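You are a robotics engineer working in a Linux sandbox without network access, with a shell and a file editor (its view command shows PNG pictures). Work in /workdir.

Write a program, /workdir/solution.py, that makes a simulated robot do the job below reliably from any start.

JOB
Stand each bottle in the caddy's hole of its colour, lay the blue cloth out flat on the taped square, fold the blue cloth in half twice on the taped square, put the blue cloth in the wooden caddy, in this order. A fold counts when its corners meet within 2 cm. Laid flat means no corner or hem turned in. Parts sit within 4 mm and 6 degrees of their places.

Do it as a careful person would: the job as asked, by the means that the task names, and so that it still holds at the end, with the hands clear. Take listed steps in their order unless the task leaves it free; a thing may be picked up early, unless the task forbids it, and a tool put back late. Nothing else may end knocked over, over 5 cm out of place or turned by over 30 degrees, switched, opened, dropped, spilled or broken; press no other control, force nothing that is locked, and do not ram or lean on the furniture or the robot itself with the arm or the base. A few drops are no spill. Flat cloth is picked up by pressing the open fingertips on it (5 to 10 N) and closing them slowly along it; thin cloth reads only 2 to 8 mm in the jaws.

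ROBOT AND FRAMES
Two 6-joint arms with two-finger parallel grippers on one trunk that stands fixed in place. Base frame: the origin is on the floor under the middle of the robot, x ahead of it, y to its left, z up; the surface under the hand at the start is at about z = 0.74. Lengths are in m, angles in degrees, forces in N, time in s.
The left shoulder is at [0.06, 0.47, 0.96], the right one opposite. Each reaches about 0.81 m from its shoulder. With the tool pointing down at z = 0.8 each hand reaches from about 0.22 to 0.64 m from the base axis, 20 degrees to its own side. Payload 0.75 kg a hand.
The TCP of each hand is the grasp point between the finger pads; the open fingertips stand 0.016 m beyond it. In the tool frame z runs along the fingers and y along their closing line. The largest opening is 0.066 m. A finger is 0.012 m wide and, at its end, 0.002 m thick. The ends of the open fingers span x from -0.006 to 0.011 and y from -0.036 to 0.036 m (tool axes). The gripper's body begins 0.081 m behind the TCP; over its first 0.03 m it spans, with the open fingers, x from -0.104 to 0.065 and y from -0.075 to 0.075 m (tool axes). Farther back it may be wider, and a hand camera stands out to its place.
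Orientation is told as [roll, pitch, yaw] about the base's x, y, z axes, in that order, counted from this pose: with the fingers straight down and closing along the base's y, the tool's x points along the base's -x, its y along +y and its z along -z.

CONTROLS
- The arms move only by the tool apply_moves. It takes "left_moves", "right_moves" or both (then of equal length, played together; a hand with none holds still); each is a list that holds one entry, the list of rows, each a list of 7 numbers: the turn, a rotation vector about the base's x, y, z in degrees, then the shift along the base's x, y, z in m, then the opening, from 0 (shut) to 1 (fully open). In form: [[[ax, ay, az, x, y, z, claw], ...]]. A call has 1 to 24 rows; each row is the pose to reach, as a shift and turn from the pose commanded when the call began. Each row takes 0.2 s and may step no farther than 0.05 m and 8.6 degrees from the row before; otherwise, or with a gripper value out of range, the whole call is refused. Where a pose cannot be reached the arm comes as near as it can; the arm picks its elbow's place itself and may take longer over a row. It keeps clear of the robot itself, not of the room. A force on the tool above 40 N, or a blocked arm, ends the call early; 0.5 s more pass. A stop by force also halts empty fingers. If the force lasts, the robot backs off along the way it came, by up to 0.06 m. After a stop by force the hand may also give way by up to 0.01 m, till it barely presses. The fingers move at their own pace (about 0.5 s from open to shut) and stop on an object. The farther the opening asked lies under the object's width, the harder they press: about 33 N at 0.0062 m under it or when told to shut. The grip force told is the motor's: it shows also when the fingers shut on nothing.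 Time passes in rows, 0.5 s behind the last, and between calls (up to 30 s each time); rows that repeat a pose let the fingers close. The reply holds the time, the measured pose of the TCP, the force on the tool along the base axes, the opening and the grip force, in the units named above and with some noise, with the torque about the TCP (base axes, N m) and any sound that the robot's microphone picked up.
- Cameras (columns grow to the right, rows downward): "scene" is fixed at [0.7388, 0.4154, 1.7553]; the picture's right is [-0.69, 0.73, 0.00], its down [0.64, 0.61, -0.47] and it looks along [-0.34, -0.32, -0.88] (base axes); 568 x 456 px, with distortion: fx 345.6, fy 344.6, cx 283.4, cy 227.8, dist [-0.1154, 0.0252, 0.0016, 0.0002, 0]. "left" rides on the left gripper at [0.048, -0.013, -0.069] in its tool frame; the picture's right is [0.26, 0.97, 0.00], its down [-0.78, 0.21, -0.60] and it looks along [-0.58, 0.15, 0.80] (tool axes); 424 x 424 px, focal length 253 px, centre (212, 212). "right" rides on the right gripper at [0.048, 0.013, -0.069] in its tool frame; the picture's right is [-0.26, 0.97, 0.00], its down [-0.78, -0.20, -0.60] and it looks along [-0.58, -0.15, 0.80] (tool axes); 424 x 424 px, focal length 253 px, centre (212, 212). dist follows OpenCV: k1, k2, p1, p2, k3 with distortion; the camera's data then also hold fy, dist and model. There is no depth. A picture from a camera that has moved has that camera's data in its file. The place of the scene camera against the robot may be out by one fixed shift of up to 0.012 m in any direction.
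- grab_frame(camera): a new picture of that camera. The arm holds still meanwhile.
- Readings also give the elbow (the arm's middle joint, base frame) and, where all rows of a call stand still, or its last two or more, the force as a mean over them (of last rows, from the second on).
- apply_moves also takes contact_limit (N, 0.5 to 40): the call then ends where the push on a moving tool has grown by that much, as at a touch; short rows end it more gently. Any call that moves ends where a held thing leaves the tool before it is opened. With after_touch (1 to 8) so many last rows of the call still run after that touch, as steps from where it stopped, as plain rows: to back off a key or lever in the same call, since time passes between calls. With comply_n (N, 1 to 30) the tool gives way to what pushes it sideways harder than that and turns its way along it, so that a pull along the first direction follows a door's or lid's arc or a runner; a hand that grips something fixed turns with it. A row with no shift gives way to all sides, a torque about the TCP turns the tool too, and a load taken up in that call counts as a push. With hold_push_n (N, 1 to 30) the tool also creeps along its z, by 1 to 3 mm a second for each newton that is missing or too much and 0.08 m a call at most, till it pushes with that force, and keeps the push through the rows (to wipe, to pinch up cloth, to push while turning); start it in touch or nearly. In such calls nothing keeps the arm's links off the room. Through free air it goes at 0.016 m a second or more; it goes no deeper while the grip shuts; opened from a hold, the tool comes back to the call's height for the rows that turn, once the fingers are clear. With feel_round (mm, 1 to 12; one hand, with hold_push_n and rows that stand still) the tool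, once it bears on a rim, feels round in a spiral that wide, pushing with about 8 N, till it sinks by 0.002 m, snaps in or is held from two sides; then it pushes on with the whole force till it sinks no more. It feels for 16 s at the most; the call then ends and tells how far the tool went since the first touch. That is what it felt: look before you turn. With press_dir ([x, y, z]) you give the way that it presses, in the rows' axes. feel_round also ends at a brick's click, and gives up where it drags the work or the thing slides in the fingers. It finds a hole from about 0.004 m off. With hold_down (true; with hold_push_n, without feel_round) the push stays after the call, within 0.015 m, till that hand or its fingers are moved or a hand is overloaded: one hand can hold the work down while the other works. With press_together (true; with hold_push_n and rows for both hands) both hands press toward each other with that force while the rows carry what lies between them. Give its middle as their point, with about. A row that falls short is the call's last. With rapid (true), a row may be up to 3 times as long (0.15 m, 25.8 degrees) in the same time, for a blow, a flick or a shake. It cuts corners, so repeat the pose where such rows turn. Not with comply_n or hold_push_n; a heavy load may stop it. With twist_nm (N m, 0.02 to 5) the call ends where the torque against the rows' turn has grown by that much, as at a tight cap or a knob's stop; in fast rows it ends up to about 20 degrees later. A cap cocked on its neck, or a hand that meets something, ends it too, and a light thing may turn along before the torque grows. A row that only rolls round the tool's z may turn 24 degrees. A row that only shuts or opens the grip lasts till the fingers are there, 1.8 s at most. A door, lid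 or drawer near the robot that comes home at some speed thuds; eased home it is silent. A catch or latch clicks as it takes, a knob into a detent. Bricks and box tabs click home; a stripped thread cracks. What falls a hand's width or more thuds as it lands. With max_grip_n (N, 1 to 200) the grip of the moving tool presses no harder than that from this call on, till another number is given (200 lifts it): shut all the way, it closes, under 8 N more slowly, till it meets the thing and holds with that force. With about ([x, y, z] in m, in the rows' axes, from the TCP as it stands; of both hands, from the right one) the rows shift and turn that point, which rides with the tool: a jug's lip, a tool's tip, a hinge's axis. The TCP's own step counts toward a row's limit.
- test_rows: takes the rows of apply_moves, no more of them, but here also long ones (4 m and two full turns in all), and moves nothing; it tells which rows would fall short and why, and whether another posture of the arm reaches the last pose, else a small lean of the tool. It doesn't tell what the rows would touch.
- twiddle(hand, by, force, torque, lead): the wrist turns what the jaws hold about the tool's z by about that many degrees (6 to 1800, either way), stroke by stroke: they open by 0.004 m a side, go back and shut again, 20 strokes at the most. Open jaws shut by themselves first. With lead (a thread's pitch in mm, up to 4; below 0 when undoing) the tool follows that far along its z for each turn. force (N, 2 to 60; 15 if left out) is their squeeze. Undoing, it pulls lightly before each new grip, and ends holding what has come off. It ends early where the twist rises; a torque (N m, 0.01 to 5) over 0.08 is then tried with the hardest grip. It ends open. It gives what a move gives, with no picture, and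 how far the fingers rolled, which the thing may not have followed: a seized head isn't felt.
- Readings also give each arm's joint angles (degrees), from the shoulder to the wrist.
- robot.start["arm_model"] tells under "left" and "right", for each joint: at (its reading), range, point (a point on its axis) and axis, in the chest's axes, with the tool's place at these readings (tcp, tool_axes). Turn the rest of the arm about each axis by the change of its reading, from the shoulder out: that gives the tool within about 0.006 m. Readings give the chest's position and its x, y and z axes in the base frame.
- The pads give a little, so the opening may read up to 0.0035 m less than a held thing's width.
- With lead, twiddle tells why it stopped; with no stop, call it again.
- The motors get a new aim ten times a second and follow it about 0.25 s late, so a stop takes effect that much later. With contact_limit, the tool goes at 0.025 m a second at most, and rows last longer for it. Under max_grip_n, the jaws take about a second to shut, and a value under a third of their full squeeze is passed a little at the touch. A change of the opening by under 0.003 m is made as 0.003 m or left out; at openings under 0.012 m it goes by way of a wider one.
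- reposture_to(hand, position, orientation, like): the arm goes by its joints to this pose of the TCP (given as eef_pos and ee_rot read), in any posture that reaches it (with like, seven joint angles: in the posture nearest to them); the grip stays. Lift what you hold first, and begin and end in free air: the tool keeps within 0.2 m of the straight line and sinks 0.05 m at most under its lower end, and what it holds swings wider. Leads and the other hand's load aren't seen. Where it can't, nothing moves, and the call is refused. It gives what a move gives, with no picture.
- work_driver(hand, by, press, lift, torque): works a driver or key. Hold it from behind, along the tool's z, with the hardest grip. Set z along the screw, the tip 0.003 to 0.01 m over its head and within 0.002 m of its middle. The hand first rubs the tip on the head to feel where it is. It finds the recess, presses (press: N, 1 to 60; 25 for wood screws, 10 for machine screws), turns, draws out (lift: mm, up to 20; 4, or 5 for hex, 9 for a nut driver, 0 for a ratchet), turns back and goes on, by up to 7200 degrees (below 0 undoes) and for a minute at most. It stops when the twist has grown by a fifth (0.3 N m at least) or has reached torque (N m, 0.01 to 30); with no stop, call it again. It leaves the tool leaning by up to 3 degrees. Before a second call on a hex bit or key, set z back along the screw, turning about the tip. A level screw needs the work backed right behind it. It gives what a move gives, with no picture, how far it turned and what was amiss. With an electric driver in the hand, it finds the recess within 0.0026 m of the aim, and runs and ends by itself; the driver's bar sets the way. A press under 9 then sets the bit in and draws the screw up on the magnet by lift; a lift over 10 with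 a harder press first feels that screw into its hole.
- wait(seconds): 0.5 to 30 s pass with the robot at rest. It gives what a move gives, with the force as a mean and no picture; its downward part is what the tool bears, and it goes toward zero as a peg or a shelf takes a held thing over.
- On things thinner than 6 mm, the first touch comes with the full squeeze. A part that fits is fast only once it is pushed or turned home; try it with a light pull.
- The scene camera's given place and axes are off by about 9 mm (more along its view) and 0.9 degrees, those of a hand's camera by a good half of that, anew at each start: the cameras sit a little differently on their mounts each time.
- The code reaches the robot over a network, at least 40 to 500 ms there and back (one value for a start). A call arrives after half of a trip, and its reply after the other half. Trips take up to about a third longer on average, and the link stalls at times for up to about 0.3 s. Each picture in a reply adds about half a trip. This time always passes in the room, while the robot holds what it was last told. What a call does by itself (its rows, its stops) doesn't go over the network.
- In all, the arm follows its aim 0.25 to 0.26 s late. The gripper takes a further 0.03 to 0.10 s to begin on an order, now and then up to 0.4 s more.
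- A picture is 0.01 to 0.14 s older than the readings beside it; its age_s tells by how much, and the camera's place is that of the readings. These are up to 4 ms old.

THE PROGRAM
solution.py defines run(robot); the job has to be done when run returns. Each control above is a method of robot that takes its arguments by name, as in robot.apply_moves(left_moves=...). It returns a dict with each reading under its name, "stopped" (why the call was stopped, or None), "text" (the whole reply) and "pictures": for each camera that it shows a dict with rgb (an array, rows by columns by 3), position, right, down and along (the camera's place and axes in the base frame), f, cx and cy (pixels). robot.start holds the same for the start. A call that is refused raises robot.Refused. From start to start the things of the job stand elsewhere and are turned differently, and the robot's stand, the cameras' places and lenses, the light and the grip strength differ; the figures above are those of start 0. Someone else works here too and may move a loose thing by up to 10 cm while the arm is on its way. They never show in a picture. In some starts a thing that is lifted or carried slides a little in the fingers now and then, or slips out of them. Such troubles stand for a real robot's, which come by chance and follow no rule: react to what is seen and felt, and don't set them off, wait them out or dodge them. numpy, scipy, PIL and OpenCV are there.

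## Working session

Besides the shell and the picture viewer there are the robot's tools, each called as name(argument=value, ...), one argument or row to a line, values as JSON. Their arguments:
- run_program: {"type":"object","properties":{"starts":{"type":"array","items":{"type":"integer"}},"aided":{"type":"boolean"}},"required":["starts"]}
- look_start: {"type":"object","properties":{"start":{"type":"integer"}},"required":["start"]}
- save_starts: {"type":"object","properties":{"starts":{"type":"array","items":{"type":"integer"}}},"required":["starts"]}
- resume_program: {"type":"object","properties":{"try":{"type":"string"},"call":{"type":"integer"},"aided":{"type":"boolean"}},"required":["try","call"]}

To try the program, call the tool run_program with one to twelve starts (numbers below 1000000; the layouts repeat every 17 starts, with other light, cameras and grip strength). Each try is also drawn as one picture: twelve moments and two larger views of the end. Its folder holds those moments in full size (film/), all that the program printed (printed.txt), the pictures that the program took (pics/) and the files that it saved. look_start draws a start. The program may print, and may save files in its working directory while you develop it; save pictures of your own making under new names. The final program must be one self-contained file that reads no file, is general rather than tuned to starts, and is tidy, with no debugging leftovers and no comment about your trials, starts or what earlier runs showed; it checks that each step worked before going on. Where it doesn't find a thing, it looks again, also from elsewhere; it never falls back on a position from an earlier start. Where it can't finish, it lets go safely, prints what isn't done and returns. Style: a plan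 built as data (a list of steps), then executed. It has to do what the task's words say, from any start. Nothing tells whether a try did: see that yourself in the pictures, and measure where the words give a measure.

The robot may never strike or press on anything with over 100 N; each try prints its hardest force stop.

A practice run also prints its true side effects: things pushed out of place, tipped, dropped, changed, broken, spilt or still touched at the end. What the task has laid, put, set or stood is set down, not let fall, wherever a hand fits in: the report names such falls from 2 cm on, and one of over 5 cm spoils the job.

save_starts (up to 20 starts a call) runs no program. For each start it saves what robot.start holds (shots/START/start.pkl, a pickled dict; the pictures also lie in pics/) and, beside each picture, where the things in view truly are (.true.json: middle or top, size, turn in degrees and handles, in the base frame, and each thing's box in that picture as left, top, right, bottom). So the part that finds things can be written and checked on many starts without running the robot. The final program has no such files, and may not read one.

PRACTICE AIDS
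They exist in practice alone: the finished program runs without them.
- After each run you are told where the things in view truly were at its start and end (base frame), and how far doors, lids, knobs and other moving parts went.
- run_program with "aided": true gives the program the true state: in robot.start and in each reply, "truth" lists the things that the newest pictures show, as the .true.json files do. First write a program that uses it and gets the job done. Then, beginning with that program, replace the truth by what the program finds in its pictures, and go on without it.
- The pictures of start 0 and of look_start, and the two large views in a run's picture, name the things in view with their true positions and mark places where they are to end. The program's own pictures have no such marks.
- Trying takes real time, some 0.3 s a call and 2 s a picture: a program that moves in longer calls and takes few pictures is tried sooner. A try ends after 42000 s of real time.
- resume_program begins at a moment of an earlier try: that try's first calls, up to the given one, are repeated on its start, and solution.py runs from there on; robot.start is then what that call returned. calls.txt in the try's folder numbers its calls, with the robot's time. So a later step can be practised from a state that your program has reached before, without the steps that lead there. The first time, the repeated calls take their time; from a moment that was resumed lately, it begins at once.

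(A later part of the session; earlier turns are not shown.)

```bash
cd /workdir/dev; ls; wc -l m*.py; cat m5_cloth.py
```

```text
build.py
cam.py
devlog.py
dl.py
e1.py
e10.py
e11.py
e12.py
e13.py
e14.py
e15.py
e2.py
e5.py
e6.py
e7.py
e8.py
e9.py
ed.py
kin.py
lib0.py
m1_core.py
m2_see_bottles.py
m3_see_cloth.py
m4_bottles.py
m5_cloth.py
m6_plan.py
mock.py
o.sh
old
q.sh
r1.py
r10.py
r1a.py
r2.py
r3.py
r4.py
r5.py
r6.py
r7.py
rq.py
sheet.py
t1.py
t10.py
t11.py
t12.py
t13.py
t14.py
t15.py
t16.py
t17.py
t18.py
t19.py
t2.py
t20.py
t21.py
t22.py
t23.py
t24.py
t25.py
t26.py
t27.py
t28.py
t29.py
t3.py
t30.py
t31.py
t32.py
t33.py
t34.py
t35.py
t36.py
t4.py
t40.py
t41.py
t42.py
t43.py
t44.py
t45.py
t5.py
t50.py
t51.py
t52.py
t53.py
t54.py
t55.py
t56.py
t57.py
t58.py
t59.py
t6.py
t60.py
t61.py
t62.py
t63.py
t64.py
t65.py
t66.py
t67.py
t68.py
t7.py
t70.py
t71.py
t72.py
t73.py
t74.py
t75.py
t8.py
t9.py
x0.py
   720 m1_core.py
   329 m2_see_bottles.py
   123 m3_see_cloth.py
   273 m4_bottles.py
   573 m5_cloth.py
    67 m6_plan.py
    80 mock.py
  2165 total
# ---------------------------------------------------------------- handling the cloth

HOVER, HANG = 0.09, 0.37
PRESS, FIRM_PRESS, CLOTH_GRIP, LAYER = 7.0, 15.0, 16.0, 0.002
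LEANS = (0, 8, 16, 24, 32, -8, -16)
# A pinch leaves a crease, and a creased corner curls: so the cloth is taken this far from its corners.
OFF_CORNER, HEM_BITE = 0.035, 0.028
# A ridge is pinched up that far from the cloth's edge and that wide; the later ones are tried after a miss.
RIDGES = ((0.02, 0.039), (0.028, 0.046), (0.02, 0.054))
DOUBLE_RIDGES = ((0.02, 0.054), (0.02, 0.062), (0.024, 0.048))
# The first fold is laid down turned by so much, so that both arms reach the second.
FOLD_HEADING = -22.0
# Where the left hand goes to look for the cloth, and the right hand likewise: place and heading.
SEARCH = (((-0.05, 0.3), 0), ((-0.05, 0.12), -30), ((-0.08, 0.5), 40))


def overlooking(hand):
    return to([-0.08, SIDE[hand] * 0.21, TABLE + 0.35], tool(-SIDE[hand] * 90, 10), 1.0)


def tilted(R, way, degrees):
    """The axes R with the wrist swung toward the heading way."""
    return exp_rot(np.radians(degrees) * np.r_[along(way + 90), 0]) @ R


class Pinch:
    """Where and how a hand presses its open fingertips down, inset from a place on the cloth's edge."""

    def __init__(self, arm, edge, outward, inset, opening, yaw, lean, layers):
        self.arm, self.hand, self.edge, self.outward, self.inset = arm, arm.name, edge, outward, inset
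        self.opening, self.yaw, self.lean, self.layers = opening, yaw, lean, layers
        self.R, self.vertex, self.berth = tool(yaw, lean), None, 0.0
        # How hard it presses, how far the hand follows the outer finger, and how thick the catch may read.
        self.force, self.sweep, self.least, self.most = PRESS, 0.0, 0.0004, JAW

    @property
    def place(self):
        return self.edge - self.inset * self.outward

    @cached_property
    def shape(self):
        return hand_shape(at(self.place), self.R, self.opening)

    @property
    def awkwardness(self):
        return abs(self.lean) / 20 + max(0.0, abs(wrap(self.yaw - self.arm.facing(self.place))) - 100) / 40


class EdgePinch(Pinch):
    """One fingertip on the table beside the cloth's edge, the other bite inside it. sense: which finger is outside."""

    def __init__(self, arm, edge, outward, bite, sense, lean, layers=1, margin=0.02):
        opening = min(JAW, bite + margin)
        super().__init__(arm, edge, outward, bite - opening / 2, opening, heading(outward) - 90 * sense, lean, layers)
        self.R, self.bite = tilted(self.R, heading(outward), 1 + layers), bite


class RidgePinch(Pinch):
    """Both fingertips on the cloth, on either side of a line that is to become a fold."""

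    def __init__(self, arm, edge, outward, ridge, yaw, lean, layers=1, vertex=None):
        super().__init__(arm, edge, outward, *ridge, yaw, lean, layers)
        self.berth, self.vertex = 0.02, vertex


def easiest(pinches):
    if not pinches:
        raise Trouble("the cloth is out of reach")
    return min(pinches, key=lambda pinch: pinch.awkwardness)


class Carry:
    """The hands that hold the cloth, moved as one. way: the heading across the held edge or ridge."""

    def __init__(self, arms, way, stretch=0.0):
        self.middle, self.way = np.mean([arm.aim[0][:2] for arm in arms], 0), way
        self.holds = {}
        for arm in arms:
            offset = np.r_[arm.aim[0][:2] - self.middle, 0]
            self.holds[arm.name] = offset + stretch / 2 * unit(offset), arm.aim[1]

    def leg(self, middle, height, way, tilt=0.0, step=0.025):
        turn = exp_rot(np.radians(way - self.way) * UP)
        return leg(step, **{hand: to(at(middle, height) + turn @ offset, tilted(turn @ R, way, tilt))
                            for hand, (offset, R) in self.holds.items()})

    def hoist(self, height, goal, way, tilt=0.0):
        """The legs that lift the cloth till it hangs free, and swing it round to a place."""
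        shares = np.linspace(0, 1, 5)
        return [self.leg(self.middle, 0.5 * height, self.way),
                *(self.leg(self.middle + s * (goal - self.middle), height, self.way + s * (way - self.way), s * tilt) for s in shares),
                leg(rows=2, **{hand: to() for hand in self.holds})]


class Cloth:
    """Both hands' work on the cloth."""

    def __init__(self, rig, bottles):
        self.rig, self.bottles, self.arms = rig, bottles, rig.arms
        self.chance = np.random.default_rng(0)
        self.chance = np.random.default_rng(START)  #dev
        self.seen, self.seen_at, self.flat_sides = None, None, CLOTH
        # In a row: pinches that caught nothing, spreads, and spreads that came out nearly flat.
        self.misses, self.spreads, self.near_misses = 0, 0, 0

    @property
    def leniency(self):
        """How much more than at first a result may be off, once the work has gone on for long."""
        return 0.006 * max(0.0, self.rig.time / 1000 - 1.8)

    # Looking.

    def outline(self):
        """The cloth on and around the square, seen anew if a hand has moved since."""
        if self.seen_at != self.rig.moves:
            self.move(leg(**{hand: overlooking(hand) for hand in HANDS}), leg(rows=2, left=to(), right=to()))
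            self.seen, self.seen_at = Outline([self.rig.look(hand) for hand in HANDS]), self.rig.moves
            report_cloth(self.seen)  #dev
        return self.seen

    def find(self):
        """The cloth wherever it lies."""
        heap = Outline([self.rig.look("scene")], (0.05, 0.0), 0.65)
        for place, yaw in SEARCH:
            if heap.area > HEAP_AREA:
                break
            self.move(leg(**{h: to(at(np.array(place) * [1, SIDE[h]], 0.35), tool(SIDE[h] * yaw), 1.0) for h in HANDS}),
                      leg(left=to(), right=to()))
            heap = max((Outline([self.rig.look(h)], (0.05, 0.0), 0.65) for h in HANDS), key=lambda found: found.area)
        if heap.area < HEAP_AREA:
            raise Trouble("the blue cloth is not to be seen")
        return heap

    def aim_anew(self, pinch):
        """Corrects a pinch by a look from close above."""
        near = Outline([self.rig.look(pinch.hand)], pinch.place, 0.16)
        SPY.log[-1]["tag"] = "hover"  #dev
        if pinch.vertex is not None:
            shifts = [v.place - pinch.vertex.place for v in near.vertices if v.outward @ pinch.vertex.outward > 0.8]
            shift = min(shifts, key=np.linalg.norm, default=np.ones(2))
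            if np.linalg.norm(shift) < 0.018:
                pinch.edge = pinch.edge + shift
                say("   vertex shift", pinch.hand, np.round(shift * 1000, 1))  #dev
                return
        steps = np.arange(0.025, -0.025, -0.001)
        inside = [step for step in steps if near.found and near.depth(pinch.edge + step * pinch.outward) > 0]
        say("   edge shift", pinch.hand, np.round(inside[:1], 3))  #dev
        if not inside or inside[0] == steps[0]:
            raise Trouble("the cloth's edge is not where it was")
        pinch.edge = pinch.edge + inside[0] * pinch.outward

    # Pinching.

    def feasible(self, pinches):
        """Those of the pinches that the arm can make clear of the caddy and its bottles."""
        return [pinch for pinch in pinches if pinch.place[0] > TABLE_EDGE + 0.02 and self.is_clear(pinch.shape)
                and all(pinch.arm.reaches(at(pinch.place, height), pinch.R) for height in (0, 0.04))]

    def edge_pinches(self, hand, edge, outward, bite, sense, **more):
        return self.feasible(EdgePinch(self.arms[hand], edge, outward, bite, sense, lean, **more) for lean in LEANS)

    def is_clear(self, shape):
        caddy, low = self.bottles.caddy, shape[shape[:, 2] < TABLE + RIM + 0.008, :2]
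        return self.bottles.clearance(shape) > 0.012 and not (caddy.covers(low, 0.008) & ~caddy.in_tray(low, -0.008)).any()

    def holds(self, hand):
        return self.arms[hand].claw < 0.01 and self.arms[hand].opening > 0.0004

    def check_holds(self, hands):
        if not all(self.holds(hand) for hand in hands):
            raise Trouble("the cloth is not in the fingers")

    def approach(self, *pinches):
        """Goes over the places to pinch and looks at them again."""
        self.move(leg(**{p.hand: to(at(p.place + p.berth * p.outward, HOVER), p.R, 1.0) for p in pinches}),
                  leg(**{p.hand: to() for p in pinches}))
        for pinch in pinches:
            self.aim_anew(pinch)

    def move(self, *legs, free=True, **options):
        """Plays the legs with cloth in the fingers, and goes on where the robot takes its settling for a loss."""
        paths = self.rig.route(legs)
        for _ in range(4):
            try:
                return self.rig.follow(paths, free, **options)
            except Stopped as stop:
                if "left the tool" not in str(stop):
                    raise
            gaps = sum(cdist([self.arms[hand].aim[0]], [waypoint[0] for waypoint in path])[0] for hand, path in paths.items())
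            paths = {hand: path[-1 - gaps[::-1].argmin():] for hand, path in paths.items()}
        raise Trouble("the cloth keeps slipping")

    def take(self, *pinches):
        """Presses the open fingertips down, shuts them slowly and lifts a little."""
        hands = [pinch.hand for pinch in pinches]

        def goals(height=0.0, shut=0.0, push=None):
            floors = {p: p.layers * LAYER / 2 + CADDY_FLOOR * self.bottles.caddy.in_tray(p.place) for p in pinches}
            return {p.hand: to(at(p.place - p.sweep * shut * p.opening / 2 * p.outward, floors[p] + height), p.R,
                               (1 - shut) * p.opening / JAW, push[p.hand] if push else 0.0) for p in pinches}

        self.misses += 1
        self.move(leg(0.03, **goals(0.02)), leg(0.01, **goals(0.007)))
        self.rig.settle(hands, 0.0015)
        self.move(leg(**goals()), free=False)
        push = self.rig.press({p.hand: p.force for p in pinches})
        start = {p.hand: (p.arm.pose()[0], p.arm.force[2]) for p in pinches}  #dev
        stage = lambda tag: TUNE["pics"] and pinches[0].layers in (2, 4) and [self.rig.look(p.hand, tag) for p in pinches]  #dev
        stage("pressed")  #dev
        self.move(leg(rows=5, **goals(0.0, 1 - 0.013 / min(p.opening for p in pinches), push)), free=False, max_grip_n=200)
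        light = {p.hand: push[p.hand] * PRESS / p.force for p in pinches}
        stage("narrow")  #dev
        for share, grip in ((1.0, CLOTH_GRIP), (0.5, CLOTH_GRIP), (0.0, 200)):
            shut = goals(0.0, 1.0, {hand: share * light[hand] for hand in hands})
            self.move(leg(**shut), leg(rows=2, **shut), free=False, max_grip_n=grip)
            if all(p.arm.opening < 0.003 + p.layers * LAYER for p in pinches):
                break
            say("   reshut", [p.arm.opening for p in pinches])  #dev
        for p in pinches:  #dev
            say("   shut", p.hand, "lean", p.lean, "op", round(p.arm.opening * 1000, 1), "grip", p.arm.grip, "off", np.round((start[p.hand][0] - at(p.place)) * 1000, 1), "slid", np.round((p.arm.pose()[0] - start[p.hand][0])[:2] * 1000, 1), "F", start[p.hand][1], p.arm.force[2])  #dev
        stage("shut")  #dev
        if not all(p.least < p.arm.opening < p.most for p in pinches):
            self.move(leg(rows=5, **goals(push=light)), leg(**goals(push=light)), leg(0.015, **goals(0.03)), free=False)
            raise Trouble("the fingers have not caught the cloth")
        self.move(leg(0.012, rows=2, **{h: to(at(self.arms[h].pose()[0], 0.026), claw=0.0) for h in hands}))
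        for pinch in pinches:  #dev
            TUNE["pics"] and (self.rig.look(pinch.hand, "up"), report_hold(pinch))  #dev
        self.check_holds(hands)
        self.misses = 0

    def let_go(self, hands):
        """Opens the fingers a little and draws them off the cloth, the way they point."""
        def drawn(back, rise, more):
            return {h: to(self.arms[h].aim[0] - back * self.arms[h].pose()[1][:, 2] + rise * UP,
                          claw=(self.arms[h].opening + more) / JAW) for h in hands}

        say("   set", cloth_mm(), spread_of(), "tilt", [np.round(np.degrees(np.arcsin(self.arms[h].pose()[1][:2, 2]))).tolist() for h in hands])  #dev
        self.move(leg(rows=2, **drawn(0, 0.002, 0.012)), leg(**{h: to() for h in hands}), leg(0.012, **drawn(0.035, 0.002, 0.012)),
                  leg(0.03, **drawn(0.05, 0.06, 0.028)), free=False)

    def heap_on_square(self, hand):
        """Carries the cloth that hangs from one hand to the square, and draws it out there."""
        mirror = [1, SIDE[hand]]
        self.move(leg(0.03, **{hand: to(at(self.arms[hand].aim[0], 0.3))}), leg(**{OTHER[hand]: resting(OTHER[hand])}),
                  leg(**{hand: to(at(np.array([-0.1, -0.05]) * mirror, 0.27), tool(-45 * SIDE[hand]))}),
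                  leg(0.035, **{hand: to(at(np.array([0.03, 0.05]) * mirror, 0.05))}),
                  leg(0.03, **{hand: to(at(np.array([0.07, 0.08]) * mirror, 0.02))}))
        self.let_go([hand])

    def set_free(self):
        """Lays down what the hands still hold, and lifts them off."""
        holding = [hand for hand in HANDS if self.holds(hand)]
        places = {hand: self.arms[hand].aim[0] for hand in HANDS}
        empty = {h: to(at(places[h], max(0.14, places[h][2] - TABLE)), claw=1.0) for h in HANDS if h not in holding}
        if empty:
            self.move(leg(rows=2, **{h: to(claw=max(self.arms[h].claw, 0.5)) for h in empty}), leg(0.03, **empty))
        if len(holding) == 1 and (places[holding[0]][2] > TABLE + 0.1 or (np.abs(places[holding[0]][:2]) > SQUARE_HALF).any()):
            self.heap_on_square(holding[0])
        elif holding:
            middle = np.mean([places[h][:2] for h in holding], 0)
            shift = np.clip(middle, -0.08, 0.08) - middle
            try:
                self.move(leg(0.03, **{h: to(places[h] + np.r_[shift / 2, 0]) for h in holding}),
                          leg(0.03, **{h: to(at(places[h][:2] + shift, 0.015)) for h in holding}), free=False)
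            except Stopped:
< truncated lines 384-450 >
...                                         lean, vertex=vertex) for lean in LEANS)]

    def first_hold(self, outline):
        options = [(min(vertex.unlike_corner, 6.0) + cost / 2 + self.chance.random(), pinch)
                   for vertex in sorted(outline.vertices, key=lambda v: v.unlike_corner)[:5]
                   for hand in HANDS for cost, pinch in self.tip_pinches(hand, vertex)]
        return min(options, key=lambda option: option[0], default=(0, None))[1]

    def second_hold(self, holder, outline):
        """Where the free hand takes the trailing cloth, and how long the trail is."""
        p, R = holder.pose()
        length = np.linalg.norm(outline.points - p[:2], axis=1).max() if outline.found else 0.0
        options = []
        for vertex in outline.vertices:
            span, flaw = dist(vertex.place, p[:2]), min(vertex.unlike_corner, 4.0) / 2
            dislike = flaw + 60 * (length - span)
            if length > 0.285:
                dislike = min(dislike + 1.5, 2 * flaw + 60 * max(0.0, span - 0.25) + 100 * max(0.0, 0.195 - span))
            if dislike < 6:
                options += [(dislike + cost / 3, pinch) for cost, pinch in self.tip_pinches(OTHER[holder.name], vertex)
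                            if cdist(pinch.shape, hand_shape(p, R)).min() > 0.035]
        if not options:
            raise Trouble("the trailing cloth shows no tip to take")
        return min(options, key=lambda option: option[0])[1], length

    def open_up(self, held):
        """Passes the cloth from hand to hand by its lowest tip till both hold it far apart, and lays it out."""
        say("OPEN UP", held.hand, np.round(held.edge, 3), round(held.vertex.unlike_corner, 1))  #dev
        self.move(leg(**{OTHER[held.hand]: resting(OTHER[held.hand])}))
        self.approach(held)
        self.take(held)
        for passes in range(4):
            second, length = self.second_hold(held.arm, self.trail(held.hand))
            report_hold(held); say("TRAIL", round(length, 3), (np.round(second.edge, 3), round(dist(second.edge, held.arm.pose()[0][:2]), 3), round(second.vertex.angle), round(second.vertex.unlike_corner, 1)))  #dev
            self.approach(second)
            self.take(second)
            if length > 0.235 or passes == 3:
                break
            self.let_go([held.hand])
            held = second
        carry = self.hang_taut({hand: tool(-90 * SIDE[hand], 8) for hand in HANDS}, 0.36)
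        self.move(*self.draw_in(carry, 0.25, 0.0, 0.04, 0), carry.leg([0.11, 0], 0.03, 0), free=False)
        self.let_go(HANDS)

    def hang_taut(self, axes, widest):
        """Lets the cloth hang between both hands beyond the table's edge, and draws them apart till it is taut."""
        arms = self.arms
        left, right = (arms[h].pose()[0][:2] for h in HANDS)
        width, turn, goal = dist(left, right) - 0.01, wrap(heading(left - right) - 90), np.array([TABLE_EDGE - 0.025, 0.0])

        def pair(middle, height, share=1.0):
            goals = {}
            for h in HANDS:
                p = at(middle + SIDE[h] * width / 2 * along(90 + (1 - share) * turn), height)
                spin = arms[h].yaw_of(at(goal), axes[h]) - arms[h].yaw_of(*arms[h].aim)
                goals[h] = to(p, between((*arms[h].aim, 0, 0), (p, axes[h], 0, 0), [share], spin)[0][1])
            return goals

        self.move(leg(0.03, **pair((left + right) / 2, 0.14, 0.0)), leg(**pair((left + right) / 4 + 0.3 * goal, 0.24, 0.5)),
                  leg(**pair(0.6 * goal, 0.3)), leg(**pair(goal, 0.29)))
        while width < widest:
            self.check_holds(HANDS)
            width += 0.012
            self.move(leg(rows=2, **pair(goal, 0.29)), free=False)
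            reached = dist(*(arms[h].pose()[0] for h in HANDS))
            say("   stretch", round(width, 3), round(reached, 3), [arms[h].force.tolist() for h in HANDS], [arms[h].opening for h in HANDS])  #dev
            if reached < width - 0.009:
                return Carry(arms.values(), 0, reached - 0.001 - width)
        return Carry(arms.values(), 0)

    def hem_pinches(self, left, right, outward):
        """The best two pinches for the hem between two corners, with how little they are liked; or None."""
        options = []
        for hand, corner, other in (("left", left, right), ("right", right, left)):
            inward = unit(other.place - corner.place)
            sense = 1 if wrap(heading(outward) - heading(inward)) > 0 else -1
            options.append(self.edge_pinches(hand, corner.place + OFF_CORNER * inward, outward, HEM_BITE, sense))
        pairs = [(sum(abs(pinch.lean - 16) / 30 for pinch in pair), pair) for pair in product(*options)
                 if cdist(pair[0].shape, pair[1].shape).min() > 0.045]
        return min(pairs, key=lambda option: option[0], default=None)

    def best_hem(self, outline):
        """The two pinches for the likeliest hem that the hands can take, or None."""
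        options = []
        for doubt, first, second in sorted(outline.hems(), key=lambda hem: hem[0])[:6]:
            outward = along(heading(second.place - first.place) - 90)
            best = self.hem_pinches(*sorted((first, second), key=lambda vertex: -vertex.place[1]), outward)
            say("  hem", round(doubt, 1), np.round(first.place, 3), np.round(second.place, 3), best and (round(best[0], 1), [p.lean for p in best[1]]))  #dev
            if best:
                options.append((doubt + best[0] / 2 + (1 + self.spreads) * self.chance.random(), best[1]))
        return min(options, key=lambda option: option[0], default=(0, None))[1]

    def spread(self, pair):
        """Takes the cloth by the ends of one hem and lays it out."""
        pair[0].force = pair[1].force = self.chance.choice(TUNE["hem_forces"])  #dev
        say("SPREAD", round(OFF_CORNER * 1000), "bite", pair[0].bite, "sense", round(wrap(pair[0].yaw - heading(pair[0].outward)) / -90), "force", pair[0].force, [np.round(p.edge, 3) for p in pair])  #dev
        self.approach(*pair)
        self.take(*pair)
        carry = self.hang_taut({p.hand: tool(-90 * SIDE[p.hand], max(p.lean, 8)) for p in pair}, 0.277 - 2 * OFF_CORNER)
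        depth = np.clip(CLOTH.sum() - dist(*(arm.pose()[0] for arm in self.arms.values())) - 2 * OFF_CORNER, *CLOTH)
        end = depth - CLOTH.mean() / 2 - pair[0].bite - 0.005
        self.move(*self.draw_in(carry, 0.25, 0.0, 0.045, 25), carry.leg([end - 0.008, 0], 0.045, 0, 25, 0.02),
                  carry.leg([end, 0], 0.035, 0, 25, 0.012), free=False)
        self.let_go(HANDS)

    def is_flat(self):
        outline, slack = self.outline(), 0.007 + 0.001 * min(self.near_misses, 3) + self.leniency / 3
        slack += TUNE["loose"] / 4  #dev
        flat = outline.found and outline.is_spread(slack) and outline.gaps.max() < 0.005 + slack and outline.is_on_square()
        if flat:
            self.flat_sides = outline.sides
        return flat

    def flatten(self):
        """Does the next thing toward a cloth that lies flat on the square."""
        outline = self.outline()
        if outline.area < HEAP_AREA or np.abs(outline.centre).max() > SQUARE_HALF.min():
            return self.fetch()
        self.near_misses += outline.is_spread(0.015)
        hem = (self.spreads < 4 or outline.is_spread(0.015)) and outline.area > 0.42 * CLOTH.prod() and self.best_hem(outline)
        self.spreads = self.spreads + 1 if hem else 0
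        if hem:
            return self.spread(hem)
        held = self.first_hold(outline)
        return self.open_up(held) if held else self.fetch()

    # Folding: the line of the fold is pinched up and lifted, so that the two halves hang together.

    def first_fold_place(self):
        """Where the middle of the halved cloth is to lie: on the square, and within the right arm's reach."""
        place, arm = np.array([-0.055, -0.022]), self.arms["right"]
        beyond = arm.overreach(at(place + 0.044 * along(FOLD_HEADING)), tool(FOLD_HEADING, -8)) + 0.004
        return place - np.clip(beyond, 0.0, 0.03) * along(arm.facing(place))

    def fold_once(self):
        say("FOLD 1", "Q"); SPY.fold_at = SPY.n  #dev
        outline, ridge = self.outline(), RIDGES[self.misses % len(RIDGES)]
        near_right, far_right, far_left, near_left = outline.box
        left, right = (near_left + far_left) / 2, (near_right + far_right) / 2
        across = unit(left - right)
        pair = (RidgePinch(self.arms["left"], left, across, ridge, heading(-across), 16),
                RidgePinch(self.arms["right"], right, -across, ridge, heading(across), 16))
        self.approach(*pair)
        self.take(*pair)
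        self.spreads = self.near_misses = 0
        carry, length = Carry(self.arms.values(), heading(across) - 90, 0.004), (outline.sides[0] - ridge[1]) / 2
        on = np.array([TABLE_EDGE + length, -0.025])
        end = self.first_fold_place() + (outline.sides[0] / 4 - ridge[1] / 2 + 0.004) * along(FOLD_HEADING)
        self.move(*carry.hoist(0.14, np.array([TABLE_EDGE - 0.033, on[1]]), 0, 25))
        self.move(*self.draw_in(carry, length, on[1], 0.02, 25),
                  *(carry.leg(on + s * (end - on), 0.02, s * FOLD_HEADING, 25, 0.018) for s in (0.3, 0.6, 0.94)),
                  carry.leg(end, 0.008, FOLD_HEADING, 25, 0.008), free=False)
        self.let_go(HANDS)

    def is_folded(self, outline, parts, slack):
        """Whether the outline is that of the flat cloth divided into parts; layers that do not meet make it larger."""
        if not outline.found:
            return False
        slack += self.leniency
        slack += TUNE["loose"]  #dev
        excess = np.sort(outline.sides) - np.sort(self.flat_sides / parts)
        say("   excess", parts, np.round(excess * 1000, 1), "fill", round(outline.area / outline.sides.prod(), 3), "gaps", np.round(outline.gaps * 1000))  #dev
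        return excess.sum() < slack and np.abs(excess).max() < slack + 0.004 and outline.area > 0.85 * outline.sides.prod()

    def is_halved(self):
        outline = self.outline()
        return self.is_folded(outline, [2, 1], 0.009) and (np.abs(outline.centre) < SQUARE_HALF - 0.06).all()

    def fold_twice(self):
        """The left hand pinches the two hems, the right hand the first fold; they lean apart so as not to touch."""
        outline, ridge = self.outline(), DOUBLE_RIDGES[self.misses % len(DOUBLE_RIDGES)]
        middles = (outline.box + np.roll(outline.box, 1, 0)) / 2
        ends = middles[::2] if dist(*middles[::2]) < dist(*middles[1::2]) else middles[1::2]
        hems, fold = sorted(ends, key=lambda end: end @ [1, -1])
        way = unit(fold - hems)
        trial = {k: self.chance.choice(TUNE[k]) for k in ("force", "ridge")}  #dev
        ridge = DOUBLE_RIDGES[(self.misses + trial["ridge"]) % len(DOUBLE_RIDGES)]  #dev
        for lean in (-8, -4, 0, 4):
            pair = (RidgePinch(self.arms["left"], hems, -way, ridge, heading(way), 30, 2),
                    RidgePinch(self.arms["right"], fold, way, ridge, heading(way), lean, 2))
            if pair[1].arm.reaches(at(pair[1].place), pair[1].R):
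                break
        # Two layers in the fingers read about twice as thick as one.
        if self.misses < 3:
            pair[0].least, pair[0].most = 0.0033, 0.007
        pair[0].force = pair[1].force = trial["force"]  #dev
        say("FOLD 2", np.round(hems, 3), np.round(fold, 3), round(heading(way)), "lean", lean, "ridge", ridge, "force", trial["force"])  #dev
        self.approach(*pair)
        self.take(*pair)
        self.move(leg(right=to(R=tool(heading(way), -10))))
        length, carry = (outline.sides.max() - ridge[1]) / 2, Carry(self.arms.values(), heading(-way) - 90, 0.004)
        self.move(*carry.hoist(length + 0.03, np.array([TABLE_EDGE - 0.033, 0.0]), 0, 25))
        self.move(*self.draw_in(carry, length, 0.0, 0.022, 25), carry.leg([-0.006, 0], 0.022, 0, 25, 0.018),
                  carry.leg([0, 0], 0.011, 0, 25, 0.008), free=False)
        self.let_go(HANDS)

    def is_quartered(self):
        return self.is_folded(self.outline(), [2, 2], 0.007)

    # Putting it away.

    def stow(self):
        """Takes the folded cloth by its last fold and draws it over the caddy's rim into the tray."""
        say("STOW")  #dev
        near_right, far_right, far_left, near_left = self.outline().box
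        edge, outward = (far_left + far_right) / 2, unit(far_right - near_right)
        TUNE["pics"] and close_up(self, near_left, "corner")  #dev
        self.move(leg(left=resting("left")))
        self.bottles.find_caddy_again()
        caddy = self.bottles.caddy
        pinch = easiest(self.edge_pinches("right", edge, outward, 0.034, -1, layers=4, margin=0.01))
        pinch = easiest(self.edge_pinches("right", edge, outward, self.chance.choice(TUNE["bite"]), -1, layers=4, margin=0.01)); say("   bite", pinch.bite)  #dev
        pinch.sweep = 1.0
        self.approach(pinch)
        self.take(pinch)
        length, way = dist(far_right, near_right) - pinch.bite, caddy.yaw - 90
        carry = Carry([pinch.arm], heading(outward))

        def station(advance, height, tilt, step=0.016):
            return carry.leg(caddy.tray + advance * along(way), height, way, tilt, step)

        # The bend that takes the cloth, trailing on the table, to the front of the tray.
        ends = np.array([carry.middle, carry.middle + 0.07 * outward, caddy.tray - 0.33 * along(way), caddy.tray - 0.2 * along(way)])
        bend = [carry.leg(np.array([(1 - s) ** 3, 3 * s * (1 - s) ** 2, 3 * s * s * (1 - s), s ** 3]) @ ends, 0.028,
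                          carry.way + (way - carry.way) * s ** 1.5, min(25, 80 * s), 0.016) for s in np.linspace(0.1, 1, 10)]
        self.move(*bend, station(-0.15, RIM + 0.033, 25))
        TUNE["pics"] and (self.rig.look("right", "hangr"), say("   hang", cloth_mm(), spread_of()))  #dev
        self.check_holds(["right"])
        self.move(station(-0.09, RIM + 0.033, 25), station(-0.03, 0.042, 25), station(length / 2 - 0.016, 0.03, 25),
                  station(length / 2 - 0.008, CADDY_FLOOR + 0.01, 25, 0.008), free=False)
        self.let_go(["right"])

    def is_stowed(self):
        """Whether the cloth lies in the tray, and is still folded as it was."""
        if self.seen_at == self.rig.moves and self.outline().area > HEAP_AREA and self.outline().is_on_square():
            return False
        caddy = self.bottles.caddy
        views = [self.bottles.look_from(caddy.tray - 0.06 * along(yaw), 0.26, yaw) for yaw in (caddy.yaw - 90, caddy.yaw + 90)]
        outline = Outline(views, caddy.tray, 0.2, CADDY_FLOOR + LAYER)
        SPY.log[-1]["tag"], SPY.log[-2]["tag"] = "end", "end2"; say("END", cloth_mm(), spread_of(), outline.found and (np.round(outline.sides, 3), np.round(outline.gaps, 3)))  #dev
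        TUNE["pics"] and outline.found and close_up(self, outline.box[2], "corner2")  #dev
        return self.is_folded(outline, [2, 2], 0.012) and caddy.in_tray(outline.points, 0.004).all()
```

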